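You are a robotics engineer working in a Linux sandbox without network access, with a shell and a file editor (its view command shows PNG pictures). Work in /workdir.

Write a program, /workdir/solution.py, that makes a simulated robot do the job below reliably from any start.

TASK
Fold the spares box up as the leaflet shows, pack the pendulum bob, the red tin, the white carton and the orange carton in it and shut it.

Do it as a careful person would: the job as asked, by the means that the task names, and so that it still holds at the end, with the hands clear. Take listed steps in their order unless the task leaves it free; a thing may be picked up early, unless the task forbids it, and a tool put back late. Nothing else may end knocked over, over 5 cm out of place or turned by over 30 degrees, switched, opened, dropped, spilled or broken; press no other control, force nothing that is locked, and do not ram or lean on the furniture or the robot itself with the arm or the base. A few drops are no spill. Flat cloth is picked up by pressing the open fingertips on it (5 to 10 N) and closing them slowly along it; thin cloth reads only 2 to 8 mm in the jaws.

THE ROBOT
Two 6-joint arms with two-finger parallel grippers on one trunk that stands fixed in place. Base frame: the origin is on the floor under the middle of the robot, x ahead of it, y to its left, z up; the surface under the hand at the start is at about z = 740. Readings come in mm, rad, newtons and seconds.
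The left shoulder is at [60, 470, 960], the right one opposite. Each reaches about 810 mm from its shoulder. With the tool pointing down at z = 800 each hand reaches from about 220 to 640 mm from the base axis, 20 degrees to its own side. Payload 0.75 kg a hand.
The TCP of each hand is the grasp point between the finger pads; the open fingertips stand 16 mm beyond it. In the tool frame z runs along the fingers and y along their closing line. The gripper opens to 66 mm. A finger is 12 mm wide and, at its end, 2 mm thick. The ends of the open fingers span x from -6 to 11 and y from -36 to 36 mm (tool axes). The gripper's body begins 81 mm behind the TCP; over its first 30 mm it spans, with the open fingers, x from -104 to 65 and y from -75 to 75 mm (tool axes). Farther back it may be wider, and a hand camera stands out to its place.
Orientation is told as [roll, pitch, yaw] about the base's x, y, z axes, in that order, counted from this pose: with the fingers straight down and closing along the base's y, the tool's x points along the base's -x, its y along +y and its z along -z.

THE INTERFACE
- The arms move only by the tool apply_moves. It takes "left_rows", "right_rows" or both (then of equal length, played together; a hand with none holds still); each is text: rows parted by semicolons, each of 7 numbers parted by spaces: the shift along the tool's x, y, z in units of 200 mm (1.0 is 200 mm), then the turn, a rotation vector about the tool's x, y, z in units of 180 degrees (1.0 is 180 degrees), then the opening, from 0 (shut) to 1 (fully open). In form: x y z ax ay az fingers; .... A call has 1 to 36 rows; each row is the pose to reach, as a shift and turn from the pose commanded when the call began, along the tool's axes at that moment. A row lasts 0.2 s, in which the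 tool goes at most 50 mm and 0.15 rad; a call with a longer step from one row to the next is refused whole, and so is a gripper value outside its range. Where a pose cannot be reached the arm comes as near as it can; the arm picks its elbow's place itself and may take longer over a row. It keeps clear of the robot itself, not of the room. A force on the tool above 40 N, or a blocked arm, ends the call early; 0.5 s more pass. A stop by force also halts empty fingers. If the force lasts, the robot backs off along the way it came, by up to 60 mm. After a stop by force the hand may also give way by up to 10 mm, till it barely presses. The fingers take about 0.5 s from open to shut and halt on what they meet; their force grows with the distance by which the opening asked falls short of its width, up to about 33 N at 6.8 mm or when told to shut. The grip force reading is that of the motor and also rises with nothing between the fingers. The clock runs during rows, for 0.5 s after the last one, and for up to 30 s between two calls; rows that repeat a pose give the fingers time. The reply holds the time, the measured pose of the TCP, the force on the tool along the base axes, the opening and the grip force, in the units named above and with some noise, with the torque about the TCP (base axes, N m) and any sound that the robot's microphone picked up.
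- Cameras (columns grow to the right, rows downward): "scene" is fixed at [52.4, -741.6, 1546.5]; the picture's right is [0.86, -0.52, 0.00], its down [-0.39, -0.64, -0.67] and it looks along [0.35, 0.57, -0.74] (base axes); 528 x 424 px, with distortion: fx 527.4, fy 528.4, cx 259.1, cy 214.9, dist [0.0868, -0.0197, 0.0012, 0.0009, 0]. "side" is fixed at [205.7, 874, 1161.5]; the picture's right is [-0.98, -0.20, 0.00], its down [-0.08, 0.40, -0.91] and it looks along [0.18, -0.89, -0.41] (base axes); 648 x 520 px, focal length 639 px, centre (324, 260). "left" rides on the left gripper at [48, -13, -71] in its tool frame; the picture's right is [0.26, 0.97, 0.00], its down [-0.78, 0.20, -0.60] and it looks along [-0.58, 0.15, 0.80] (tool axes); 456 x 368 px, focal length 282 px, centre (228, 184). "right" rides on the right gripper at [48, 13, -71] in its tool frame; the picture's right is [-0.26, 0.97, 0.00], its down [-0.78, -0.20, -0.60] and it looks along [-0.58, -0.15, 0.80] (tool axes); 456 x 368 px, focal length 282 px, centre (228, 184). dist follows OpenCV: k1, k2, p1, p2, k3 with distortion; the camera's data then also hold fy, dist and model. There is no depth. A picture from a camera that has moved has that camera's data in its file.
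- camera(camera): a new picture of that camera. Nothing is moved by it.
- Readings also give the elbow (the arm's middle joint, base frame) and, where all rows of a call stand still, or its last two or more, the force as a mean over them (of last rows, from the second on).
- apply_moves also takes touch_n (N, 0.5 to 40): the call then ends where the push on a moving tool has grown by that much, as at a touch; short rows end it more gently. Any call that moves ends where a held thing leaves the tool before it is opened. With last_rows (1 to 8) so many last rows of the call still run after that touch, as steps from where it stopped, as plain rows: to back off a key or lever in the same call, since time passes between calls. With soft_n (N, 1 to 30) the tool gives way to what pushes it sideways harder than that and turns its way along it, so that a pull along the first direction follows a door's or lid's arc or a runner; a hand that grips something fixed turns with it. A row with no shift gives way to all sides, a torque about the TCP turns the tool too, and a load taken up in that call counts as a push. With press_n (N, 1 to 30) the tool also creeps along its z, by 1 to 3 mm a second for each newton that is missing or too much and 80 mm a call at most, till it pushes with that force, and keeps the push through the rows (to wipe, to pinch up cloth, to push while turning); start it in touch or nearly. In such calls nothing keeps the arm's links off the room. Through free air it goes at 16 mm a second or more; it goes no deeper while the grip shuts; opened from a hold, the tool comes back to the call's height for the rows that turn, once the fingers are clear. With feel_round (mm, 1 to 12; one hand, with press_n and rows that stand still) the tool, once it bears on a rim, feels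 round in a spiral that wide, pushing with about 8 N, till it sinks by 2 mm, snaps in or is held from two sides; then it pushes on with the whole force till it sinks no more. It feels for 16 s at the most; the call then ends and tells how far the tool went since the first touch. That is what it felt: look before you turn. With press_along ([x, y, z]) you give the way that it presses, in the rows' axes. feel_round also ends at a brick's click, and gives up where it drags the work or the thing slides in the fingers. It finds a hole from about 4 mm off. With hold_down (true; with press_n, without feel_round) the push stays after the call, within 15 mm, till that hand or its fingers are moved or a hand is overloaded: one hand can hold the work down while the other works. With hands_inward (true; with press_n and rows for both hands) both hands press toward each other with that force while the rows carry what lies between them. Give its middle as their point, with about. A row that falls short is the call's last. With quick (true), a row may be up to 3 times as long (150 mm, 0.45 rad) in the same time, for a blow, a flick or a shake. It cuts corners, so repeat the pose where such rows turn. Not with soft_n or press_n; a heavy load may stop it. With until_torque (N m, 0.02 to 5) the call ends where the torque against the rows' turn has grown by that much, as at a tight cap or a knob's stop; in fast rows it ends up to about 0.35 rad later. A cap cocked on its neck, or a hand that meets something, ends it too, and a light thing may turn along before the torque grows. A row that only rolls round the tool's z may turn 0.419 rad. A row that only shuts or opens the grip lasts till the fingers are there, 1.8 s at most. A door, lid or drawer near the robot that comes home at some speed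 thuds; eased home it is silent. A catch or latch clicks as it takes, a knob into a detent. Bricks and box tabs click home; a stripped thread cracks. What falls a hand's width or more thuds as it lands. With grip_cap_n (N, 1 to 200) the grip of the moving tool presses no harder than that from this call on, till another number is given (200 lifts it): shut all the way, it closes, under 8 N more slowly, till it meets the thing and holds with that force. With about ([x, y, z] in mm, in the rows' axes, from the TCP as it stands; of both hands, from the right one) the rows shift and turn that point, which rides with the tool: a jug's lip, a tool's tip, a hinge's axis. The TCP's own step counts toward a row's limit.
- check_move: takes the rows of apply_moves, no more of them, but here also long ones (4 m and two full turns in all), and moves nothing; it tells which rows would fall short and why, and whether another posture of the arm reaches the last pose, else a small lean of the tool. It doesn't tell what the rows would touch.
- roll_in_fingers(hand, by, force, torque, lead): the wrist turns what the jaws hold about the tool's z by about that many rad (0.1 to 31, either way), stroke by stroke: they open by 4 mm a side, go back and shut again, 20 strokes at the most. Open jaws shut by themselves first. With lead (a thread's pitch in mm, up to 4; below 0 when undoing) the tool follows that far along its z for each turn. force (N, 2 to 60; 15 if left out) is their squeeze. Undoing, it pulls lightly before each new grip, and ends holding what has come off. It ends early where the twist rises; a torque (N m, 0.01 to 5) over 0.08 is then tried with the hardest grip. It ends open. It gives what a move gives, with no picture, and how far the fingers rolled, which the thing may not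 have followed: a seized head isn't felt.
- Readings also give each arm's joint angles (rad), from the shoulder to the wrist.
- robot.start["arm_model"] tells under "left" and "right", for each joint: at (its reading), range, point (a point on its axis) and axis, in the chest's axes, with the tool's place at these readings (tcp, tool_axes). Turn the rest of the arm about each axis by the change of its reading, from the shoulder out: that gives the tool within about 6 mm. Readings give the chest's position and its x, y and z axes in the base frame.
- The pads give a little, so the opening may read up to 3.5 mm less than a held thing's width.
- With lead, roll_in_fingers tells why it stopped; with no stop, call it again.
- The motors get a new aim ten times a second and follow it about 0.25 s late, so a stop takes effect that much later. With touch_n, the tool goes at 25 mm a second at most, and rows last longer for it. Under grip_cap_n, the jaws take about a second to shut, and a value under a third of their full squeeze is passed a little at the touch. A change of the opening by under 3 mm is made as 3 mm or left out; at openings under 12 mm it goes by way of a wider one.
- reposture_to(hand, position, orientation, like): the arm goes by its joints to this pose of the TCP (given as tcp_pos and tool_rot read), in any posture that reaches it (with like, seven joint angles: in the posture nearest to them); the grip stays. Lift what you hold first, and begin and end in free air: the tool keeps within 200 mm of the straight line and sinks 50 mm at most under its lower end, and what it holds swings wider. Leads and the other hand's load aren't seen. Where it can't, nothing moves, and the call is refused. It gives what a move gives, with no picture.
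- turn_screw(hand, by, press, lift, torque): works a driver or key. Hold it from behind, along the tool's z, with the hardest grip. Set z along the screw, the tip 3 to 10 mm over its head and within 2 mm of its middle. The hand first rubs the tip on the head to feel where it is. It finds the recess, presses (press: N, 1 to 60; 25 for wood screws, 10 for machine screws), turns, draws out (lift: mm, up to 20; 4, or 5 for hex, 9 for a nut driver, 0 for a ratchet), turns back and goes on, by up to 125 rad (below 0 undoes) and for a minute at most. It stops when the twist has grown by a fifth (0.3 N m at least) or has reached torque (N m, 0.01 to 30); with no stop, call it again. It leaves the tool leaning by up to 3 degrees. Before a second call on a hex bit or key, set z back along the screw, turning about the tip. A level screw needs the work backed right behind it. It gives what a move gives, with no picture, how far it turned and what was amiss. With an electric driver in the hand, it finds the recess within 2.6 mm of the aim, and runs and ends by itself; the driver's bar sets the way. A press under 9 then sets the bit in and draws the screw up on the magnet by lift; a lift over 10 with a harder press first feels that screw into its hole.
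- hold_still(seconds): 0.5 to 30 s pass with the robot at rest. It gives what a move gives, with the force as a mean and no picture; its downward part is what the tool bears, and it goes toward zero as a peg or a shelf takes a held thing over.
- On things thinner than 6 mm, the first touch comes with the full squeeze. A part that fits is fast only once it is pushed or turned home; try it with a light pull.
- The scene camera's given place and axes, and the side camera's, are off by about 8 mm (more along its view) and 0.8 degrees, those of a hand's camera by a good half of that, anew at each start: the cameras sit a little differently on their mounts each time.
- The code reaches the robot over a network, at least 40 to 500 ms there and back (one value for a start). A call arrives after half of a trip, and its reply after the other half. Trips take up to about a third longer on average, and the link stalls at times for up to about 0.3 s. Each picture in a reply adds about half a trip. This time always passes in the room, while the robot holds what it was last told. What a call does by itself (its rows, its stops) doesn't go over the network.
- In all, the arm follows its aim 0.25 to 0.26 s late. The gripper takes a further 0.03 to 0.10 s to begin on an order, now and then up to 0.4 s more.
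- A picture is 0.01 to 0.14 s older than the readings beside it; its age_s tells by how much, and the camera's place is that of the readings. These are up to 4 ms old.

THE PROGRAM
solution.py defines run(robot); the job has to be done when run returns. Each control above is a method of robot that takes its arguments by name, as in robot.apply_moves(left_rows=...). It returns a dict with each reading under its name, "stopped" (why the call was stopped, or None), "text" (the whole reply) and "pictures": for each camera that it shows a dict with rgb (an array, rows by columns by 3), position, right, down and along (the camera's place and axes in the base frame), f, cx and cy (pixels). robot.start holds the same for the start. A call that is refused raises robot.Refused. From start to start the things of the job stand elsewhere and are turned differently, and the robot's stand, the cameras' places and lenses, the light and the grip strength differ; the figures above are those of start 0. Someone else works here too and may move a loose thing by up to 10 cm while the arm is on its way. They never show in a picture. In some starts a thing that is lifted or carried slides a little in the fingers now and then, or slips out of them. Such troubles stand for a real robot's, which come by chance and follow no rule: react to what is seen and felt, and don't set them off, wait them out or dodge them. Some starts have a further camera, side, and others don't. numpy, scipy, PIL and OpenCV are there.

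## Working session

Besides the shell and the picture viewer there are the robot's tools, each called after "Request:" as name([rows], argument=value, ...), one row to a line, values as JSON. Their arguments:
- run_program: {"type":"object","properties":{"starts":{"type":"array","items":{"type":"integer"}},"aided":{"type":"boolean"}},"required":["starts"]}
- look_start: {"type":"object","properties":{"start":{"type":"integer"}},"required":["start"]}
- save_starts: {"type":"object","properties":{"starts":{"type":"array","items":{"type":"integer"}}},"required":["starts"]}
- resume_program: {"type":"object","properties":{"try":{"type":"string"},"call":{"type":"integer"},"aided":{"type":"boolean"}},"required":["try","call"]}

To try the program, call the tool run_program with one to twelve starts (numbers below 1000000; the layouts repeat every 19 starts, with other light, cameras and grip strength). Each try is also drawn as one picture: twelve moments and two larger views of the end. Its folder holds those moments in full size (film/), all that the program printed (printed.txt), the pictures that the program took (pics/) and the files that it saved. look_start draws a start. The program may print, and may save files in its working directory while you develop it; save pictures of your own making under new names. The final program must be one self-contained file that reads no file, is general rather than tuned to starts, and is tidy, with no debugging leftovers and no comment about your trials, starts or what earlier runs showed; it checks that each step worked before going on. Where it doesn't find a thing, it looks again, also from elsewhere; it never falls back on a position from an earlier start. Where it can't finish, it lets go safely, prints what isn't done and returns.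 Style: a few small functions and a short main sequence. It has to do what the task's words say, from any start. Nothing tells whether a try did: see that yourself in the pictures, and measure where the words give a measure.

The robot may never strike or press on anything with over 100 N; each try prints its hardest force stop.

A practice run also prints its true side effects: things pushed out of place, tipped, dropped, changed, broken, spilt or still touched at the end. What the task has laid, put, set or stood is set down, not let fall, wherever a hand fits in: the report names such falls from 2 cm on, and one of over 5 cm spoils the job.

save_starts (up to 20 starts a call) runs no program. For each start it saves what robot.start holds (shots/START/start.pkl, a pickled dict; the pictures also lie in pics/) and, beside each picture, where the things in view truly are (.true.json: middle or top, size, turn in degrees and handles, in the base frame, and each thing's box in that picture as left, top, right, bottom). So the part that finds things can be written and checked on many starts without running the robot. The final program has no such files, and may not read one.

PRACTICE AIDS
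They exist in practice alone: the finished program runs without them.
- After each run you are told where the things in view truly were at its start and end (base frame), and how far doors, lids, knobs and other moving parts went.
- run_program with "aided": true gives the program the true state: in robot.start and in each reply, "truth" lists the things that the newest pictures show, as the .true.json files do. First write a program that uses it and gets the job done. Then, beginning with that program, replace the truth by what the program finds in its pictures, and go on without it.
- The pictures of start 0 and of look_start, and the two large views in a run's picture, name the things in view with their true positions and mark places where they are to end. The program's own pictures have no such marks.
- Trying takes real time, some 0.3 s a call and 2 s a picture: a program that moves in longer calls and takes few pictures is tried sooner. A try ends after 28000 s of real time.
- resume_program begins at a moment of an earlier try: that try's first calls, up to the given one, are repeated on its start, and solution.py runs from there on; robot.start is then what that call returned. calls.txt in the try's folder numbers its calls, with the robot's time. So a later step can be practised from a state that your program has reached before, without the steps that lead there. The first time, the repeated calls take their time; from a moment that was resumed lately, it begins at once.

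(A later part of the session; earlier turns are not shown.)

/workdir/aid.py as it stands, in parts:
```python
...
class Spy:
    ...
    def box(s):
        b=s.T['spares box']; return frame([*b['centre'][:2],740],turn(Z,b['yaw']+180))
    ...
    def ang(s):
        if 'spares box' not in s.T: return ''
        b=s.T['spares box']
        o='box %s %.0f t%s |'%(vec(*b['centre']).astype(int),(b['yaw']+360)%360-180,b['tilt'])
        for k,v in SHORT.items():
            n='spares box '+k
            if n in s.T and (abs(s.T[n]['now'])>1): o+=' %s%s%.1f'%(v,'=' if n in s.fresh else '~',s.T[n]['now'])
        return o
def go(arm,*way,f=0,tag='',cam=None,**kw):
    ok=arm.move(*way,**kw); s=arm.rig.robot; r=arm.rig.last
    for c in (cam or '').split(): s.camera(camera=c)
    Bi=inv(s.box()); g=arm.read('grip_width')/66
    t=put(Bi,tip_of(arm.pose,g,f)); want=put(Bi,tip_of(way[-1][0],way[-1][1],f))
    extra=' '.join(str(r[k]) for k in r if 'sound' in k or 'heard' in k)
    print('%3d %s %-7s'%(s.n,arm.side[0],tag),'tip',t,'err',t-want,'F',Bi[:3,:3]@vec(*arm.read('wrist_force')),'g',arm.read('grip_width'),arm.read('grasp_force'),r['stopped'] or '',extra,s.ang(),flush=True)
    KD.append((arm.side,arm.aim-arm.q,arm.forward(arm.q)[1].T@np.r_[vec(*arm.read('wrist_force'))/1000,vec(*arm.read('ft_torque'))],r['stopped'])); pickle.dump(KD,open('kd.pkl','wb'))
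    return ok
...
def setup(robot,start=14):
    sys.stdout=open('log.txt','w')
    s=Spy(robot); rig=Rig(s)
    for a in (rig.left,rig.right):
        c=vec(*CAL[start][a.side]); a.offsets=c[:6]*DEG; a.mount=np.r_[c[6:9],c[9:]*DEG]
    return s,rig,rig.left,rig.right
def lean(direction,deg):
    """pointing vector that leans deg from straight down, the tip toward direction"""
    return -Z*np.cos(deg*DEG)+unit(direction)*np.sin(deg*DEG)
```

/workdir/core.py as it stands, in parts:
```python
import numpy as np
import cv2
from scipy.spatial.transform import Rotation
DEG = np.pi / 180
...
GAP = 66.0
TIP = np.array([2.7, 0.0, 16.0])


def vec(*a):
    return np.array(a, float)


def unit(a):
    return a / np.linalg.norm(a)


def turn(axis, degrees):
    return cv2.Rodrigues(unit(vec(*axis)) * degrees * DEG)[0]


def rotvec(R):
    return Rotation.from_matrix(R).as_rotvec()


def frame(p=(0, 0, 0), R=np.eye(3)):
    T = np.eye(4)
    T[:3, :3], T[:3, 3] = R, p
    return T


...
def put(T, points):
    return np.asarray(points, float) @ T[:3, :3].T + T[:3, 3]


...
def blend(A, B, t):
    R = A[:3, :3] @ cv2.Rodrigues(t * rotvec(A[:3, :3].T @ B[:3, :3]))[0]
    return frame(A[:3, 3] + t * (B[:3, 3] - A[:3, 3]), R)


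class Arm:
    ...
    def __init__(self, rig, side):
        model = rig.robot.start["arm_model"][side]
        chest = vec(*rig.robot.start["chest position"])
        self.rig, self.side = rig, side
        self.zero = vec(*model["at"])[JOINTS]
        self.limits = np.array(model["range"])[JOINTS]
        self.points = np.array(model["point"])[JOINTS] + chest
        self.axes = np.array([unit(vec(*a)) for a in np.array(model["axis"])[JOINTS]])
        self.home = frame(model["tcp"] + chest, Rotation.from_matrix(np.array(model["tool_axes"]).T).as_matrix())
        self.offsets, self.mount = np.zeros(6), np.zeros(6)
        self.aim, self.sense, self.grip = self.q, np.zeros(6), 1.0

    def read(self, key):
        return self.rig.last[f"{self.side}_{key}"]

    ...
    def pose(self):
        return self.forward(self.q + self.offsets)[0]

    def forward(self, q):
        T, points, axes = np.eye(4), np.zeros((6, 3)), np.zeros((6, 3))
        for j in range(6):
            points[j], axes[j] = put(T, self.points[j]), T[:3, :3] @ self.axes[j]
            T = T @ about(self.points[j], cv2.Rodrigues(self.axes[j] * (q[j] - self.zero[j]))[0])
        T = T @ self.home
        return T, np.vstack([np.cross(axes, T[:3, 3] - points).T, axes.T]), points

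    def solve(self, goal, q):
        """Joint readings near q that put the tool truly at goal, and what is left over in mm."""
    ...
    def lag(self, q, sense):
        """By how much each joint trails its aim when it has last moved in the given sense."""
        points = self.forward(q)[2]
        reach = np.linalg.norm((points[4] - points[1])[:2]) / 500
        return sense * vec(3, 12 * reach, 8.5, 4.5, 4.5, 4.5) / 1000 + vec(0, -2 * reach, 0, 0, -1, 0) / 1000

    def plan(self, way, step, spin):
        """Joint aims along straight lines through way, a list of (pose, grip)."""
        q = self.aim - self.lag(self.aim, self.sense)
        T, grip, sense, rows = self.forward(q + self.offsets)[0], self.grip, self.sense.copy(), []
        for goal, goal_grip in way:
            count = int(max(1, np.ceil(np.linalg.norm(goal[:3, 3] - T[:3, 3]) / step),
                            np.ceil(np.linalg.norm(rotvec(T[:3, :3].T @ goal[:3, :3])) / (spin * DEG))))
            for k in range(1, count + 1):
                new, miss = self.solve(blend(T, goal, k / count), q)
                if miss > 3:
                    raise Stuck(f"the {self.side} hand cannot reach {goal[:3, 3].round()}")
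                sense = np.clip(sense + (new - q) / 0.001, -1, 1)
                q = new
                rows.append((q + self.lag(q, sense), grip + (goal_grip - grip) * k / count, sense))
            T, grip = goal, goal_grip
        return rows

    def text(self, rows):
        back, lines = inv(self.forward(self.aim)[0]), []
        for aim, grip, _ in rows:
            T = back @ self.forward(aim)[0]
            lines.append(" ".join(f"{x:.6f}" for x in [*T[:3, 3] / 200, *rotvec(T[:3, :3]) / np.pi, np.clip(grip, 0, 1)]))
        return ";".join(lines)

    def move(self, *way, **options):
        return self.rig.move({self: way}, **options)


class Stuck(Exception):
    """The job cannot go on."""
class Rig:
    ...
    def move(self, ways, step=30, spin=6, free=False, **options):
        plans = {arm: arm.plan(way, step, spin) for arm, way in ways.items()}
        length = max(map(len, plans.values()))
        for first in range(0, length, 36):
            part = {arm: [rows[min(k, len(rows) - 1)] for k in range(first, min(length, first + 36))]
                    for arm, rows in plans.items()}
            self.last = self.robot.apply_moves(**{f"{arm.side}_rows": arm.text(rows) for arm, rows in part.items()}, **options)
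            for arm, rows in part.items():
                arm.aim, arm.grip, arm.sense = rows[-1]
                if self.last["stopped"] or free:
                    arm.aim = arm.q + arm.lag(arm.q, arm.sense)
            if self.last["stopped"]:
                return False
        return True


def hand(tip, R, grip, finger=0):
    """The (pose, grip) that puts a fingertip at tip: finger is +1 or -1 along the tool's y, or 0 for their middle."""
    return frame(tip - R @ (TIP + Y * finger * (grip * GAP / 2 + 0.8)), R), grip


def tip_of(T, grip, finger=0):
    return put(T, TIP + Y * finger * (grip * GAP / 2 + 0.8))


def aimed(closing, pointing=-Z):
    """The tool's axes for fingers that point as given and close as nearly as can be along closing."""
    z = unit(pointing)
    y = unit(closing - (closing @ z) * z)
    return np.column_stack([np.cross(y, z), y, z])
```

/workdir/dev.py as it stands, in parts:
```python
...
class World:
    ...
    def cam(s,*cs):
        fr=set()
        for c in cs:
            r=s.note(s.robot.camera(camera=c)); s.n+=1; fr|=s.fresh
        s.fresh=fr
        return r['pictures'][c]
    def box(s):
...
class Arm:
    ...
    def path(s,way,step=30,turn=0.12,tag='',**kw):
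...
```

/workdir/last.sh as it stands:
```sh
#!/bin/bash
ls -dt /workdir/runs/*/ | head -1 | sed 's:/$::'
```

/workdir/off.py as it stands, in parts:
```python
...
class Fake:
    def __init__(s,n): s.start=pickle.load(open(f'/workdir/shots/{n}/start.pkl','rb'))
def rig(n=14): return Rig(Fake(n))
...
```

```bash
cd /workdir && python3 - <<'EOF'
s=open('core.py').read()
a=s.index("    def plan(self"); b=s.index("    def text(self")
s=s[:a]+'''    def plan(self, way, step, spin):
        """Joint aims along straight lines through way, a list of Spots."""
        q, sense, load, rows = self.wanted, self.sense, self.load, []
        last = Spot(self.forward(q + self.offsets)[0], self.grip, load)
        for goal in way:
            count = int(max(1, np.ceil(np.linalg.norm(goal.T[:3, 3] - last.T[:3, 3]) / step),
                            np.ceil(np.linalg.norm(rotvec(last.T[:3, :3].T @ goal.T[:3, :3])) / (spin * DEG)),
                            np.ceil(np.linalg.norm((goal.load - last.load)[:3]) / 10)))
            for t in np.arange(1, count + 1) / count:
                new, miss = self.solve(blend(last.T, goal.T, t), q)
                if miss > 3:
                    raise Stuck(f"the {self.side} hand cannot reach {goal.T[:3, 3].round()}")
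                sense, q = np.clip(sense + (new - q) / 0.001, -1, 1), new
                load = last.load + t * (goal.load - last.load)
                give = self.forward(q + self.offsets)[1].T @ load / 1000 / STIFFNESS
                rows.append((q + self.lag(q, sense) + give, last.grip + t * (goal.grip - last.grip), sense, q, load))
            last = goal
        return rows

'''+s[b:]
s=s.replace("for aim, grip, _ in rows:","for aim, grip, *_ in rows:")
s=s.replace("self.aim, self.sense, self.grip = self.q, np.zeros(6), 1.0","self.aim, self.wanted, self.sense, self.load, self.grip = self.q, self.q, np.zeros(6), np.zeros(6), 1.0")
s=s.replace("""                arm.aim, arm.grip, arm.sense = rows[-1]
                if self.last["stopped"] or free:
                    arm.aim = arm.q + arm.lag(arm.q, arm.sense)
""","""                arm.aim, arm.grip, arm.sense, arm.wanted, arm.load = rows[-1]
                if self.last["stopped"] or free:
                    arm.aim, arm.wanted, arm.load = arm.q + arm.lag(arm.q, arm.sense), arm.q, np.zeros(6)
""")
a=s.index("def hand("); b=s.index("def tip_of")
s=s[:a]+'''def hand(tip, R, grip, finger=0, push=np.zeros(3)):
    """The Spot that puts a fingertip at tip, pushing with a force: finger is +1 or -1 along the tool's y, or 0 for their middle."""
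    lever = R @ (TIP + Y * finger * (grip * GAP / 2 + 0.8))
    return Spot(frame(tip - lever, R), grip, np.r_[push, np.cross(lever, push)])


'''+s[b:]
s=s.replace("import numpy as np\n","from collections import namedtuple\n\nimport numpy as np\n",1)
s=s.replace("TIP = np.array([2.7, 0.0, 16.0])\n","TIP = np.array([2.7, 0.0, 16.0])\nSTIFFNESS = np.array([82, 295, 283, 46, 60, 15])\nSpot = namedtuple(\"Spot\", \"T grip load\", defaults=[np.zeros(6)])\n")
open('core.py','w').write(s)
s=open('aid.py').read()
s=s.replace("""    print('%3d %s %-7s'%(s.n,arm.side[0],tag),'tip',t,'err',t-want,'F',Bi[:3,:3]@vec(*arm.read('wrist_force')),'g',arm.read('grip_width'),arm.read('grasp_force'),r['stopped'] or '',extra,s.ang(),flush=True)""",
"""    dr=Bi[:3,:3]@rotvec(arm.pose[:3,:3]@way[-1][0][:3,:3].T)/DEG; dp=Bi[:3,:3]@(arm.pose[:3,3]-way[-1][0][:3,3])
    print('%3d %s %-6s'%(s.n,arm.side[0],tag),t,'dp',dp,'dr',dr,'F',(Bi[:3,:3]@vec(*arm.read('wrist_force'))).round().astype(int),'g',arm.read('grip_width'),arm.read('grasp_force'),(r['stopped'] or '')[:70],extra,s.ang(),flush=True)""")
s=s.replace("o='box %s %.0f t%s |'%(vec(*b['centre']).astype(int),(b['yaw']+360)%360-180,b['tilt'])","o='box %d %d %.0f%s |'%(*b['centre'][:2],(b['yaw']+360)%360-180,' t%s z%d'%(b['tilt'],b['centre'][2]) if b['tilt'] else '')")
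open('aid.py','w').write(s)
EOF
cat > solution.py <<'EOF'
import sys; sys.path.insert(0,'/workdir')
from aid import *
def crease(arm,H,L,name,d=10,sg=1,press=18):
    s=arm.rig.robot; out=H[:3,0]; f=-sg
    def at(tilt,w,z=2.3,push=press): return hand(put(H,(-d,0,z)),aimed(sg*out,lean(out,tilt)),w/GAP,f,-Z*push)
    def shut(sp): return sp._replace(grip=0)
    G=lambda *w,**k: go(arm,*w,f=f,**k)
    G(at(-3.4,66,40,0),free=True,grip_cap_n=10,tag='above')
    G(at(-3.4,66,8,0),at(-3.4,66,2.3,0),at(-3.4,66),step=8,tag='press')
    w=d+L-3
    G(at(-3.4,w),step=2,tag='close')
    G(*[shut(at(-3.4,w))]*3,tag='pinch')
    for t in (8,16,24,32,40):
        G(*[shut(at(a,w-a*a/900)) for a in (t-4,t)],spin=5,tag='roll%d'%t,cam='right' if t==8 else None)
        if arm.read('grip_width')<w-10: break
    G(at(t,w,push=8),at(t,66,push=8),step=2,tag='open',cam='right')
    G(*[at(a,66,push=8) for a in np.linspace(t,0,8)],tag='back',cam='right')
    G(at(0,66,60,0),tag='away',cam='right')
def run(robot):
    s,rig,L,R=setup(robot)
    for k in range(2):
        B=s.box(); crease(R,B@frame((86.5,0,0)),49.5,'LS',sg=-1)
EOF
```

```text
(no output)
```

Request:
run_program(starts=[14], aided=true)

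```text
start 14: the program ran to its end; ended at 43 s after 27 calls; force stops 0; side effects: none; picture: runs/018_start14/film.png
truly, at the start (base frame, mm): spares box middle [365.0, -130.0, 741.0], turned 171.0 degrees; pendulum bob middle [343.0, 99.0, 749.0], turned -134.0 degrees; spares box inside top [365.0, -131.0, 743.0], turned 171.0 degrees; red tin middle [439.0, 160.0, 749.0], turned 12.0 degrees; white carton middle [322.0, 244.0, 749.0], turned 73.0 degrees; orange carton middle [583.0, -30.0, 750.0], turned -1.0 degrees; spares box right side middle [255.0, -112.0, 741.0], turned to 0.0 degrees (shut 90.0, open 0.0); spares box back wall middle [348.0, -240.0, 741.0], turned to -0.0 degrees (shut 90.0, open 0.0); spares box front wall middle [382.0, -20.0, 741.0], turned to -0.0 degrees (shut 90.0, open 0.0); spares box right back ear middle [238.0, -222.0, 741.0], turned to 0.0 degrees (shut 90.0, open 0.0); spares box left side middle [475.0, -147.0, 741.0], turned to 0.0 degrees (shut 90.0, open 0.0); spares box right front ear middle [273.0, -1.0, 741.0], turned to -0.0 degrees (shut 90.0, open 0.0); spares box wall top middle [387.0, 8.0, 741.0], turned to -0.0 degrees (shut 90.0, open 0.0); spares box left back ear middle [458.0, -256.0, 741.0], turned to 0.0 degrees (shut 90.0, open 0.0); spares box inner wall middle [391.0, 35.0, 741.0], turned to 0.0 degrees (shut 90.0, open 0.0); spares box left front ear middle [492.0, -36.0, 741.0], turned to -0.0 degrees (shut 90.0, open 0.0)
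truly, at the end (base frame, mm): spares box middle [357.0, -133.0, 741.0], turned 170.0 degrees; pendulum bob middle [343.0, 99.0, 749.0], turned -134.0 degrees; spares box inside top [357.0, -134.0, 743.0], turned 170.0 degrees; red tin middle [439.0, 160.0, 749.0], turned 12.0 degrees; white carton middle [322.0, 244.0, 749.0], turned 73.0 degrees; orange carton middle [583.0, -30.0, 750.0], turned -1.0 degrees; spares box left side middle [466.0, -151.0, 745.0], turned to 7.1 degrees (shut 90.0, open 0.0); spares box left front ear middle [485.0, -40.0, 745.0], turned to 0.3 degrees (shut 90.0, open 0.0); spares box left back ear middle [448.0, -260.0, 745.0], turned to 0.1 degrees (shut 90.0, open 0.0); spares box front wall middle [375.0, -23.0, 742.0], turned to 0.2 degrees (shut 90.0, open 0.0); spares box back wall middle [338.0, -242.0, 742.0], turned to 0.0 degrees (shut 90.0, open 0.0); spares box wall top middle [380.0, 4.0, 742.0], turned to 0.0 degrees (shut 90.0, open 0.0); spares box inner wall middle [385.0, 32.0, 742.0], turned to -0.0 degrees (shut 90.0, open 0.0); spares box right side middle [247.0, -114.0, 742.0], turned to 0.1 degrees (shut 90.0, open 0.0); spares box left lid wing middle [420.0, -367.0, 742.0], turned to 0.0 degrees (shut 90.0, open 0.0); spares box right front ear middle [266.0, -3.0, 742.0], turned to 0.2 degrees (shut 90.0, open 0.0)
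truly, parts that move: spares box right side turns from 90 (shut) to 0 (open) degrees: 0 at the start, 0 to 0.1 on the way, 0.1 at the end; spares box back wall turns from 90 (shut) to 0 (open) degrees: -0 at the start, -0 to 0.1 on the way, 0 at the end; spares box front wall turns from 90 (shut) to 0 (open) degrees: -0 at the start, -0 to 0.4 on the way, 0.2 at the end; spares box right back ear turns from 90 (shut) to 0 (open) degrees: 0 at the start, 0 to 0 on the way, 0 at the end; spares box left side turns from 90 (shut) to 0 (open) degrees: 0 at the start, 0 to 20.6 on the way, 7.1 at the end; spares box right front ear turns from 90 (shut) to 0 (open) degrees: -0 at the start, -0 to 0.3 on the way, 0.2 at the end; spares box wall top turns from 90 (shut) to 0 (open) degrees: -0 at the start, -0 to -0 on the way, 0 at the end; spares box left back ear turns from 90 (shut) to 0 (open) degrees: 0 at the start, 0 to 0.1 on the way, 0.1 at the end
```

```bash
cd /workdir && d=$(./last.sh) && cat $d/log.txt
```

```text
  1 r above  [74.9  0.1 38.7] dp [-1.5  0.1 -1.6] dr [-0.   0.5 -0.1] F [-10 -11   3] g 65.9 0.0   box 365 -130 -9 |
  2 r press  [78.4 -0.3  2.1] dp [ 1.2 -0.2  0.2] dr [-0.4 -0.6  0. ] F [-1  1 25] g 64.8 0.1   box 365 -130 -9 |
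  3 r close  [80.4 -0.6  2.1] dp [ 5.  -0.4  0.2] dr [ 0.  -0.9  0. ] F [11 11 11] g 57.2 0.2   box 366 -130 -9 |
  4 r pinch  [79.3 -0.3  2.3] dp [2.1 0.  0.6] dr [ 0.1 -0.8  0.1] F [ 7  7 11] g 51.6 8.7   box 367 -130 -9 |
  6 r roll8  [79.  -0.5  1.9] dp [ 1.6 -0.1 -0.5] dr [ 0.1 -0.5  0.2] F [10 11 10] g 51.0 8.7   box 367 -130 -9 | LS=12.2
  7 r roll16 [80.2 -1.1  2.6] dp [-4.6 -0.3 -3.3] dr [-0.4  0.2  0.2] F [5 6 8] g 30.5 0.1   box 369 -130 -9 |
  9 r open   [79.  -0.6  2.2] dp [ 0.8 -2.5 -0.4] dr [-0.5  0.4  0.3] F [ -9 -12  14] g 65.6 0.1   box 363 -132 -9 |
 11 r back   [78.8 -1.1  2.5] dp [ 1.4 -1.8  0.1] dr [0.1 0.1 0.8] F [-10 -13  13] g 65.9 0.5   box 364 -131 -9 |
 13 r away   [79.5  0.8 55.9] dp [ 1.1 -0.5 -4.2] dr [-0.1  0.3 -0. ] F [ 0  0 -8] g 65.6 0.1   box 363 -131 -9 |
 14 r above  [77.3  0.6 38.4] dp [ 0.6  0.5 -1.6] dr [ 0.2 -0.1 -0. ] F [-12 -13   1] g 65.6 0.1   box 363 -131 -9 |
 15 r press  [77.4 -1.2  2.8] dp [ 0.3 -1.2  0.7] dr [-0.3 -0.2 -0.1] F [-2 -1 24] g 64.8 0.2   box 363 -131 -9 |
 16 r close  [79.9  0.2  2.4] dp [ 4.6 -0.8  0.6] dr [ 0.2 -0.9 -0.1] F [13 13  9] g 57.0 0.0   box 364 -132 -9 |
 17 r pinch  [79.1 -0.6  2.2] dp [ 2.1 -1.3  0.4] dr [ 0.1 -0.7 -0.1] F [ 8  8 10] g 51.6 8.6   box 365 -132 -9 |
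 19 r roll8  [79.8 -1.5  2. ] dp [ 1.7 -2.4 -0.6] dr [-0.1 -0.3 -0.4] F [11 12  8] g 51.0 9.5   box 364 -132 -9 | LS=12.8
 20 r roll16 [79.8 -1.7  2.1] dp [ 1.  -2.8 -1.1] dr [-0.   0.4 -0.4] F [ 9 12  8] g 50.8 8.4   box 363 -132 -9 | LS=20.6
 21 r roll24 [83.1 -1.4  3.1] dp [-5.8 -4.5 -5.5] dr [-0.7  0.6 -0.3] F [3 3 5] g 25.4 0.1   box 364 -133 -10 | LS=7.1
 23 r open   [83.6 -0.7  2.9] dp [ 0.3 -5.   0.4] dr [-0.7  0.1 -0.3] F [ -8 -14  12] g 65.3 0.1   box 356 -133 -10 | LS=7.1
 25 r back   [83.3 -0.6  2.4] dp [ 1.1 -4.3  0.2] dr [-0.5 -0.1  0.7] F [-10 -14  12] g 65.9 0.8   box 357 -133 -10 | LS=7.1
 27 r away   [83.8  3.1 59.1] dp [ 1.6 -1.2 -1. ] dr [-0.1  0.1  0. ] F [ 0 -1 -7] g 65.6 0.1   box 357 -133 -10 | LS=7.1
```

```bash
cd /workdir && cat > solution.py <<'EOF'
import sys; sys.path.insert(0,'/workdir')
from aid import *
def crease(arm,H,L,name,d=10,sg=1,press=20,cap=10,rate=8,top=36,**kw):
    print('---',name,press,cap,rate)
    s=arm.rig.robot; out=H[:3,0]; f=-sg
    def at(tilt,w,z=2.3,push=press): return hand(put(H,(-d,0,z)),aimed(sg*out,lean(out,tilt)),w/GAP,f,-Z*push)
    def shut(sp): return sp._replace(grip=0)
    G=lambda *w,**k: go(arm,*w,f=f,**k)
    arm.move(at(-3.4,66,50,0),free=True,grip_cap_n=cap)
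    G(at(-3.4,66,8,0),at(-3.4,66,2.3,0),at(-3.4,66),step=8,tag='press')
    w=d+L-4
    G(at(-3.4,w),step=2,tag='close')
    G(*[shut(at(-3.4,w))]*3,tag='pinch')
    G(*[shut(at(a,w-a*a/900)) for a in np.arange(-3.4+rate,top+1,rate)],spin=30,tag='roll',cam='right',**kw)
    t=top
    G(at(t,66,push=4),step=20,tag='open')
    G(at(t,66,30,0),at(0,66,70,0),tag='away',cam='right')
def run(robot):
    s,rig,L,R=setup(robot)
    crease(R,s.box()@frame((86.5,0,0)),49.5,'LS',sg=-1,cap=10,rate=8)
    crease(R,s.box()@frame((82,-230,0)),42,'LW',sg=-1,d=14,cap=10,rate=13,quick=True)
    crease(R,s.box()@frame((0,-299.7,0),turn(Z,-90)),41.3,'FL',sg=-1,d=14,cap=14,press=24,rate=8)
EOF
```

```text
(no output)
```

Request:
run_program(starts=[14], aided=true)

```text
start 14: the program ran to its end; ended at 58 s after 27 calls; force stops 1, the hardest at 45 N; side effects: none; picture: runs/019_start14/film.png
truly, at the start (base frame, mm): spares box middle [365.0, -130.0, 741.0], turned 171.0 degrees; pendulum bob middle [343.0, 99.0, 749.0], turned -134.0 degrees; spares box inside top [365.0, -131.0, 743.0], turned 171.0 degrees; red tin middle [439.0, 160.0, 749.0], turned 12.0 degrees; white carton middle [322.0, 244.0, 749.0], turned 73.0 degrees; orange carton middle [583.0, -30.0, 750.0], turned -1.0 degrees; spares box right side middle [255.0, -112.0, 741.0], turned to 0.0 degrees (shut 90.0, open 0.0); spares box back wall middle [348.0, -240.0, 741.0], turned to -0.0 degrees (shut 90.0, open 0.0); spares box front wall middle [382.0, -20.0, 741.0], turned to -0.0 degrees (shut 90.0, open 0.0); spares box right back ear middle [238.0, -222.0, 741.0], turned to 0.0 degrees (shut 90.0, open 0.0); spares box left side middle [475.0, -147.0, 741.0], turned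 to 0.0 degrees (shut 90.0, open 0.0); spares box right front ear middle [273.0, -1.0, 741.0], turned to -0.0 degrees (shut 90.0, open 0.0); spares box wall top middle [387.0, 8.0, 741.0], turned to -0.0 degrees (shut 90.0, open 0.0); spares box left back ear middle [458.0, -256.0, 741.0], turned to 0.0 degrees (shut 90.0, open 0.0); spares box inner wall middle [391.0, 35.0, 741.0], turned to 0.0 degrees (shut 90.0, open 0.0); spares box left front ear middle [492.0, -36.0, 741.0], turned to -0.0 degrees (shut 90.0, open 0.0)
truly, at the end (base frame, mm): spares box middle [363.0, -124.0, 742.0], turned 171.0 degrees; pendulum bob middle [343.0, 99.0, 749.0], turned -134.0 degrees; spares box inside top [363.0, -126.0, 743.0], turned 171.0 degrees; red tin middle [439.0, 160.0, 749.0], turned 12.0 degrees; white carton middle [322.0, 244.0, 749.0], turned 73.0 degrees; orange carton middle [583.0, -30.0, 750.0], turned -1.0 degrees; spares box lid flap middle [311.0, -438.0, 748.0], turned to 20.0 degrees (shut 90.0, open 0.0); spares box lid middle [327.0, -339.0, 741.0], turned to 0.0 degrees (shut 90.0, open 0.0); spares box left lid wing middle [426.0, -358.0, 742.0], turned to 0.3 degrees (shut 90.0, open 0.0); spares box right lid wing middle [227.0, -326.0, 742.0], turned to 0.6 degrees (shut 90.0, open 0.0); yellow carton middle [310.0, -635.0, 750.0], turned -10.0 degrees; spares box back wall middle [345.0, -234.0, 742.0], turned to -0.0 degrees (shut 90.0, open 0.0); spares box left back ear middle [454.0, -252.0, 742.0], turned to 0.1 degrees (shut 90.0, open 0.0); green carton middle [450.0, -640.0, 749.0], turned 7.0 degrees; spares box right back ear middle [235.0, -216.0, 742.0], turned to 0.0 degrees (shut 90.0, open 0.0); spares box left side middle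 [472.0, -143.0, 742.0], turned to 0.4 degrees (shut 90.0, open 0.0)
truly, parts that move: spares box right side turns from 90 (shut) to 0 (open) degrees: 0 at the start, 0 to 0 on the way, -0 at the end; spares box back wall turns from 90 (shut) to 0 (open) degrees: -0 at the start, -0.1 to -0 on the way, -0 at the end; spares box front wall turns from 90 (shut) to 0 (open) degrees: -0 at the start, -0 to 0.1 on the way, 0.1 at the end; spares box right back ear turns from 90 (shut) to 0 (open) degrees: 0 at the start, 0 to 0 on the way, 0 at the end; spares box left side turns from 90 (shut) to 0 (open) degrees: 0 at the start, 0 to 0.4 on the way, 0.4 at the end; spares box right front ear turns from 90 (shut) to 0 (open) degrees: -0 at the start, -0 to 0.1 on the way, 0.1 at the end; spares box wall top turns from 90 (shut) to 0 (open) degrees: -0 at the start, -0 to -0 on the way, -0 at the end; spares box left back ear turns from 90 (shut) to 0 (open) degrees: 0 at the start, 0 to 0.1 on the way, 0.1 at the end
```

```bash
cd /workdir && d=$(./last.sh) && cat $d/log.txt
```

```text
--- LS 20 10 8
  2 r press  [80.  -0.9  2.6] dp [ 2.6 -0.7  0.7] dr [-0.5 -0.7  0.1] F [ 3  5 28] g 64.5 0.1   box 365 -130 -9 |
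  3 r close  [79.1 -1.9  2.3] dp [ 5.  -1.5  0.5] dr [ 0.1 -1.1  0.2] F [11 11 13] g 57.0 0.1   box 367 -130 -9 |
  4 r pinch  [78.3 -1.8  1.4] dp [ 1.7 -1.4 -0.5] dr [-0.3 -0.6  0. ] F [-4 -5 14] g 51.6 9.4   box 367 -130 -9 |
  6 r roll   [86.6 -5.6  5.9] dp [ -8.6  -6.9 -12.1] dr [-1.   1.5 -0.5] F [1 3 3] g 0.8 0.2   box 367 -132 -9 |
  7 r open   [82.1  0.3  4.7] dp [ 1.8 -1.3  2.4] dr [-0.2 -0.  -0.2] F [-4 -7  0] g 65.9 0.2   box 361 -131 -9 |
  9 r away   [81.8  0.9 69.4] dp [ 1.4 -0.5 -0.7] dr [-0.1  0.   0.3] F [-11 -13   1] g 65.9 0.2   box 361 -131 -9 |
--- LW 20 10 13
 11 r press  [  69.9 -229.3    3.3] dp [1.2 0.8 1.4] dr [-0.1 -0.6  0.2] F [-6 -2 24] g 64.8 0.1   box 361 -131 -9 |
 12 r close  [  71.1 -229.3    2.4] dp [3.6 0.9 0.6] dr [ 0.1 -1.1  0.2] F [12  4 10] g 51.6 0.1   box 362 -131 -9 |
 13 r pinch  [  71.5 -229.4    2.8] dp [-0.4  0.7  1. ] dr [ 0.2 -0.4  0. ] F [-1 -1 11] g 42.4 8.8   box 362 -131 -9 |
 15 r roll   [  70.2 -227.4    3.5] dp [-10.2  -0.3  -8.7] dr [-0.2  2.8  0.1] F [1 0 8] g 16.5 0.0   box 361 -134 -9 |
 16 r open   [  71.3 -228.     4.6] dp [1.5 0.6 2.2] dr [0.1 0.2 0.1] F [-2 -2  0] g 65.9 0.0   box 359 -132 -9 |
 18 r away   [  70.6 -226.8   71.5] dp [0.7 2.1 1.7] dr [ 0.1 -0.3  0.2] F [-9 -5  1] g 65.9 0.0   box 359 -132 -9 |
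--- FL 24 14 8
 20 r press  [  -1.  -287.2    3.3] dp [-1.1 -1.2  1.2] dr [-0.3  0.1 -0.2] F [-1  0 28] g 65.6 0.1   box 359 -132 -9 |
 21 r close  [  -0.2 -293.7    2.7] dp [ -0.2 -11.3   0.7] dr [-0.8  0.3 -1. ] F [ -9 -13  25] g 52.4 4.6   box 359 -135 -9 |
 22 r pinch  [   0.6 -294.3    2.6] dp [ 0.6 -9.5  0.7] dr [-0.7  0.3 -0.8] F [ -6 -10  26] g 49.4 11.7   box 359 -134 -9 |
 24 r roll   [   1.4 -294.4    2.9] dp [ 0.2 -6.9 -1. ] dr [-0.2  0.1 -1.7] F [ -8 -13  32] g 44.6 9.4   box 363 -133 -10 | FL=47.7
 25 r open   [  -1.4 -302.3    3.1] dp [ 1.8 -7.7  0.8] dr [-2.6  1.  -1.1] F [-1  1 14] g 63.5 0.1 stopped in row 2 (right hand): the force on the tool passed its limit   box 363 -126 -9 | FL=20.0
 27 r away   [  -5.  -291.4   64.6] dp [-2.4  2.9 -5.6] dr [ 0.4  0.1 -0.3] F [10  4 -5] g 65.6 0.0   box 363 -124 -9 | FL=20.0
```

```bash
cd /workdir && cat > solution.py <<'EOF'
import sys; sys.path.insert(0,'/workdir')
from aid import *
def run(robot):
    s,rig,L,R=setup(robot)
    B=s.box(); u,v=B[:3,0],B[:3,1]; P=lambda *a: put(B,a)
    D=[]; rng=np.random.default_rng(1)
    def snap(tag):
        c=s.camera(camera='right')['pictures']['right']
        D.append(dict(tag=tag,q=R.q,aim=R.aim,c=c,B=s.box(),F=vec(*R.read('wrist_force')),load=R.load,g=R.read('grip_width')))
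    snap('start')
    for (a,b) in ((0,40),(70,-60),(-30,-100),(60,-200),(-20,-280),(90,-300),(-20,-180),(20,0)):
        for k in range(4):
            for _ in range(50):
                # camera looks toward the middle of the blank
                d=unit(P(0,-80,0)-P(a,b,0)); yaw=np.arctan2(d[1],d[0])/DEG+rng.uniform(-60,60)
                Rr=turn((rng.normal(),rng.normal(),0),rng.uniform(0,35))@turn(Z,yaw)@aimed(Y)
                sp=hand(P(a,b,rng.choice([50,90,150])),Rr,1)
                try:
                    rows=R.plan([sp],40,8)
                    if min(abs(r[0][4]) for r in rows)>0.35 and len(rows)<30 and max(abs(r[0][3]) for r in rows)<1.5: break
                except Stuck: pass
            else: continue
            R.move(sp,step=40,spin=8,free=True); R.move(sp,sp); snap('free')
    for (a,b,cl) in ((40,0,-u),(40,-170,-u),(0,-200,v),(0,-30,v)):
        Rr=aimed(cl)
        try:
            R.move(hand(P(a,b,60),Rr,1),free=True); R.move(hand(P(a,b,8),Rr,1)); snap('low')
            for F in (8,16,26):
                go(R,hand(P(a,b,2.5),Rr,1,0,-Z*F),step=3); snap('press%d'%F)
            R.move(hand(P(a,b,2.5),Rr,1),hand(P(a,b,60),Rr,1))
        except Stuck as e: print(e)
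    pickle.dump(D,open('cal.pkl','wb'))
EOF
```

```text
(no output)
```

Request:
run_program(starts=[14], aided=true)

```text
start 14: the program crashed; ended at 28 s after 26 calls; force stops 0; side effects: none; picture: runs/020_start14/film.png
truly, at the start (base frame, mm): spares box middle [365.0, -130.0, 741.0], turned 171.0 degrees; pendulum bob middle [343.0, 99.0, 749.0], turned -134.0 degrees; spares box inside top [365.0, -131.0, 743.0], turned 171.0 degrees; red tin middle [439.0, 160.0, 749.0], turned 12.0 degrees; white carton middle [322.0, 244.0, 749.0], turned 73.0 degrees; orange carton middle [583.0, -30.0, 750.0], turned -1.0 degrees; spares box right side middle [255.0, -112.0, 741.0], turned to 0.0 degrees (shut 90.0, open 0.0); spares box back wall middle [348.0, -240.0, 741.0], turned to -0.0 degrees (shut 90.0, open 0.0); spares box front wall middle [382.0, -20.0, 741.0], turned to -0.0 degrees (shut 90.0, open 0.0); spares box right back ear middle [238.0, -222.0, 741.0], turned to 0.0 degrees (shut 90.0, open 0.0); spares box left side middle [475.0, -147.0, 741.0], turned to 0.0 degrees (shut 90.0, open 0.0); spares box right front ear middle [273.0, -1.0, 741.0], turned to -0.0 degrees (shut 90.0, open 0.0); spares box wall top middle [387.0, 8.0, 741.0], turned to -0.0 degrees (shut 90.0, open 0.0); spares box left back ear middle [458.0, -256.0, 741.0], turned to 0.0 degrees (shut 90.0, open 0.0); spares box inner wall middle [391.0, 35.0, 741.0], turned to 0.0 degrees (shut 90.0, open 0.0); spares box left front ear middle [492.0, -36.0, 741.0], turned to -0.0 degrees (shut 90.0, open 0.0)
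truly, at the end (base frame, mm): spares box middle [365.0, -130.0, 741.0], turned 171.0 degrees; pendulum bob middle [343.0, 99.0, 749.0], turned -134.0 degrees; spares box inside top [365.0, -131.0, 743.0], turned 171.0 degrees; red tin middle [439.0, 160.0, 749.0], turned 12.0 degrees; white carton middle [322.0, 244.0, 749.0], turned 73.0 degrees; orange carton middle [583.0, -30.0, 750.0], turned -1.0 degrees; spares box left back ear middle [458.0, -256.0, 741.0], turned to 0.0 degrees (shut 90.0, open 0.0); spares box left side middle [475.0, -147.0, 741.0], turned to 0.0 degrees (shut 90.0, open 0.0); spares box back wall middle [348.0, -240.0, 741.0], turned to -0.0 degrees (shut 90.0, open 0.0); spares box left lid wing middle [431.0, -363.0, 741.0], turned to 0.0 degrees (shut 90.0, open 0.0); spares box lid middle [331.0, -344.0, 741.0], turned to 0.0 degrees (shut 90.0, open 0.0); spares box left front ear middle [492.0, -36.0, 741.0], turned to -0.0 degrees (shut 90.0, open 0.0); spares box front wall middle [382.0, -20.0, 741.0], turned to -0.0 degrees (shut 90.0, open 0.0); spares box right back ear middle [238.0, -222.0, 741.0], turned to 0.0 degrees (shut 90.0, open 0.0); spares box right side middle [255.0, -112.0, 741.0], turned to 0.0 degrees (shut 90.0, open 0.0); spares box wall top middle [387.0, 8.0, 741.0], turned to -0.0 degrees (shut 90.0, open 0.0)
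truly, parts that move: spares box right side turns from 90 (shut) to 0 (open) degrees: 0 at the start, 0 to 0 on the way, 0 at the end; spares box back wall turns from 90 (shut) to 0 (open) degrees: -0 at the start, -0 to -0 on the way, -0 at the end; spares box front wall turns from 90 (shut) to 0 (open) degrees: -0 at the start, -0 to -0 on the way, -0 at the end; spares box right back ear turns from 90 (shut) to 0 (open) degrees: 0 at the start, 0 to 0 on the way, 0 at the end; spares box left side turns from 90 (shut) to 0 (open) degrees: 0 at the start, 0 to 0 on the way, 0 at the end; spares box right front ear turns from 90 (shut) to 0 (open) degrees: -0 at the start, -0 to -0 on the way, -0 at the end; spares box wall top turns from 90 (shut) to 0 (open) degrees: -0 at the start, -0 to -0 on the way, -0 at the end; spares box left back ear turns from 90 (shut) to 0 (open) degrees: 0 at the start, 0 to 0 on the way, 0 at the end
Traceback (most recent call last):
  File "solution.py", line 23, in run
    R.move(sp,step=40,spin=8,free=True); R.move(sp,sp); snap('free')
    ~~~~~~^^^^^^^^^^^^^^^^^^^^^^^^^^^^^
  File "/workdir/core.py", line 140, in move
    return self.rig.move({self: way}, **options)
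           ~~~~~~~~~~~~~^^^^^^^^^^^^^^^^^^^^^^^^
  File "/workdir/core.py", line 160, in move
    self.last = self.robot.apply_moves(**{f"{arm.side}_rows": arm.text(rows) for arm, rows in part.items()}, **options)
                ~~~~~~~~~~~~~~~~~~~~~~^^^^^^^^^^^^^^^^^^^^^^^^^^^^^^^^^^^^^^^^^^^^^^^^^^^^^^^^^^^^^^^^^^^^^^^^^^^^^^^^^
  File "/workdir/aid.py", line 15, in g
    r=f(**kw); s.n+=1; s.note(r); return r
Refused: row 1 steps farther than a row can; nothing moved
```

```bash
cd /workdir && d=$(./last.sh) && cat $d/log.txt; python3 -c "
import pickle
D=pickle.load(open('$d/cal.pkl','rb')); print(len(D)); print({k:v for k,v in D[3]['c'].items() if k!='rgb'})"
```

```text
Traceback (most recent call last):
  File "<string>", line 3, in <module>
    D=pickle.load(open('/workdir/runs/020_start14/cal.pkl','rb')); print(len(D)); print({k:v for k,v in D[3]['c'].items() if k!='rgb'})
                  ~~~~^^^^^^^^^^^^^^^^^^^^^^^^^^^^^^^^^^^^^^^^^^
FileNotFoundError: [Errno 2] No such file or directory: '/workdir/runs/020_start14/cal.pkl'
```

```bash
cd /workdir && sed -i 's/,40,8)/,38,7)/; s/step=40,spin=8/step=38,spin=7/' solution.py && cat >> aid.py <<'EOF'
def guard(f):
    def run(robot):
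        import traceback
        try: f(robot)
        except Exception: print(traceback.format_exc()[-900:],flush=True)
    return run
EOF
sed -i 's/^def run(robot):/@guard\ndef run(robot):/' solution.py
```

```text
(no output)
```

Request:
run_program(starts=[14], aided=true)

```text
start 14: the program ran to its end; ended at 134 s after 117 calls; force stops 0; side effects: none; picture: runs/021_start14/film.png
truly, at the start (base frame, mm): spares box middle [365.0, -130.0, 741.0], turned 171.0 degrees; pendulum bob middle [343.0, 99.0, 749.0], turned -134.0 degrees; spares box inside top [365.0, -131.0, 743.0], turned 171.0 degrees; red tin middle [439.0, 160.0, 749.0], turned 12.0 degrees; white carton middle [322.0, 244.0, 749.0], turned 73.0 degrees; orange carton middle [583.0, -30.0, 750.0], turned -1.0 degrees; spares box right side middle [255.0, -112.0, 741.0], turned to 0.0 degrees (shut 90.0, open 0.0); spares box back wall middle [348.0, -240.0, 741.0], turned to -0.0 degrees (shut 90.0, open 0.0); spares box front wall middle [382.0, -20.0, 741.0], turned to -0.0 degrees (shut 90.0, open 0.0); spares box right back ear middle [238.0, -222.0, 741.0], turned to 0.0 degrees (shut 90.0, open 0.0); spares box left side middle [475.0, -147.0, 741.0], turned to 0.0 degrees (shut 90.0, open 0.0); spares box right front ear middle [273.0, -1.0, 741.0], turned to -0.0 degrees (shut 90.0, open 0.0); spares box wall top middle [387.0, 8.0, 741.0], turned to -0.0 degrees (shut 90.0, open 0.0); spares box left back ear middle [458.0, -256.0, 741.0], turned to 0.0 degrees (shut 90.0, open 0.0); spares box inner wall middle [391.0, 35.0, 741.0], turned to 0.0 degrees (shut 90.0, open 0.0); spares box left front ear middle [492.0, -36.0, 741.0], turned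 to -0.0 degrees (shut 90.0, open 0.0)
truly, at the end (base frame, mm): spares box middle [365.0, -130.0, 741.0], turned 171.0 degrees; pendulum bob middle [343.0, 99.0, 749.0], turned -134.0 degrees; spares box inside top [365.0, -132.0, 743.0], turned 171.0 degrees; red tin middle [439.0, 160.0, 749.0], turned 12.0 degrees; white carton middle [322.0, 244.0, 749.0], turned 73.0 degrees; orange carton middle [583.0, -30.0, 750.0], turned -1.0 degrees; spares box back wall middle [348.0, -240.0, 742.0], turned to 0.0 degrees (shut 90.0, open 0.0); spares box left side middle [475.0, -147.0, 742.0], turned to 0.1 degrees (shut 90.0, open 0.0); spares box right side middle [255.0, -113.0, 742.0], turned to 0.1 degrees (shut 90.0, open 0.0); spares box left back ear middle [457.0, -257.0, 742.0], turned to 0.1 degrees (shut 90.0, open 0.0); spares box front wall middle [382.0, -20.0, 742.0], turned to 0.1 degrees (shut 90.0, open 0.0); spares box right back ear middle [238.0, -222.0, 742.0], turned to 0.1 degrees (shut 90.0, open 0.0); spares box wall top middle [387.0, 7.0, 742.0], turned to 0.0 degrees (shut 90.0, open 0.0); spares box left front ear middle [492.0, -36.0, 742.0], turned to 0.0 degrees (shut 90.0, open 0.0); spares box right front ear middle [273.0, -2.0, 742.0], turned to 0.0 degrees (shut 90.0, open 0.0); spares box inner wall middle [391.0, 35.0, 742.0], turned to 0.0 degrees (shut 90.0, open 0.0)
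truly, parts that move: spares box right side turns from 90 (shut) to 0 (open) degrees: 0 at the start, 0 to 0.1 on the way, 0.1 at the end; spares box back wall turns from 90 (shut) to 0 (open) degrees: -0 at the start, -0.1 to 0.1 on the way, 0 at the end; spares box front wall turns from 90 (shut) to 0 (open) degrees: -0 at the start, -0 to 0.1 on the way, 0.1 at the end; spares box right back ear turns from 90 (shut) to 0 (open) degrees: 0 at the start, 0 to 0.1 on the way, 0.1 at the end; spares box left side turns from 90 (shut) to 0 (open) degrees: 0 at the start, 0 to 0.1 on the way, 0.1 at the end; spares box right front ear turns from 90 (shut) to 0 (open) degrees: -0 at the start, -0 to -0 on the way, 0 at the end; spares box wall top turns from 90 (shut) to 0 (open) degrees: -0 at the start, -0 to -0 on the way, 0 at the end; spares box left back ear turns from 90 (shut) to 0 (open) degrees: 0 at the start, 0 to 0.1 on the way, 0.1 at the end
```

```bash
cd /workdir && d=$(./last.sh) && cat $d/log.txt; python3 -c "
import pickle
D=pickle.load(open('$d/cal.pkl','rb')); print(len(D)); print({k:v for k,v in D[3]['c'].items() if k!='rgb'})"
```

```text
the right hand cannot reach [ 405. -134.  816.]
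the right hand cannot reach [ 378. -301.  816.]
101 r        [  -1.  -201.     2.8] dp [-1.  -0.9  0.3] dr [-0.3 -0.1 -0. ] F [ 3  1 12] g 65.9 0.0   box 365 -130 -9 |
103 r        [  -1.  -201.4    2.3] dp [-1.1 -1.3 -0.2] dr [-0.4 -0.2 -0.1] F [ 2  0 20] g 65.6 0.1   box 365 -130 -9 |
105 r        [  -1.1 -200.6    2.3] dp [-1.1 -0.6 -0.2] dr [-0.2 -0.2 -0. ] F [ 1  0 24] g 65.6 0.1   box 365 -130 -9 |
111 r        [ -1.3 -30.8   2. ] dp [-1.3 -0.8 -0.5] dr [-0.1  0.3 -0. ] F [ 0  1 18] g 65.6 0.0   box 365 -130 -9 |
113 r        [ -1.3 -30.6   2. ] dp [-1.1 -0.7 -0.5] dr [ 0.1  0.5 -0.1] F [ 2  4 25] g 65.6 0.0   box 365 -130 -9 |
115 r        [ -1.3 -30.6   2. ] dp [-1.1 -0.7 -0.5] dr [ 0.1  0.5 -0.1] F [ 1  3 32] g 65.6 0.0   box 365 -130 -9 |
41
{'position': array([405.6, -68. , 985.8]), 'right': array([ 0.6833, -0.7122, -0.1611]), 'down': array([-0.615 , -0.6802,  0.3987]), 'along': array([-0.3935, -0.1733, -0.9028]), 'f': 282.0, 'cx': 228.0, 'cy': 184.0, 'age_s': 0.036}
```

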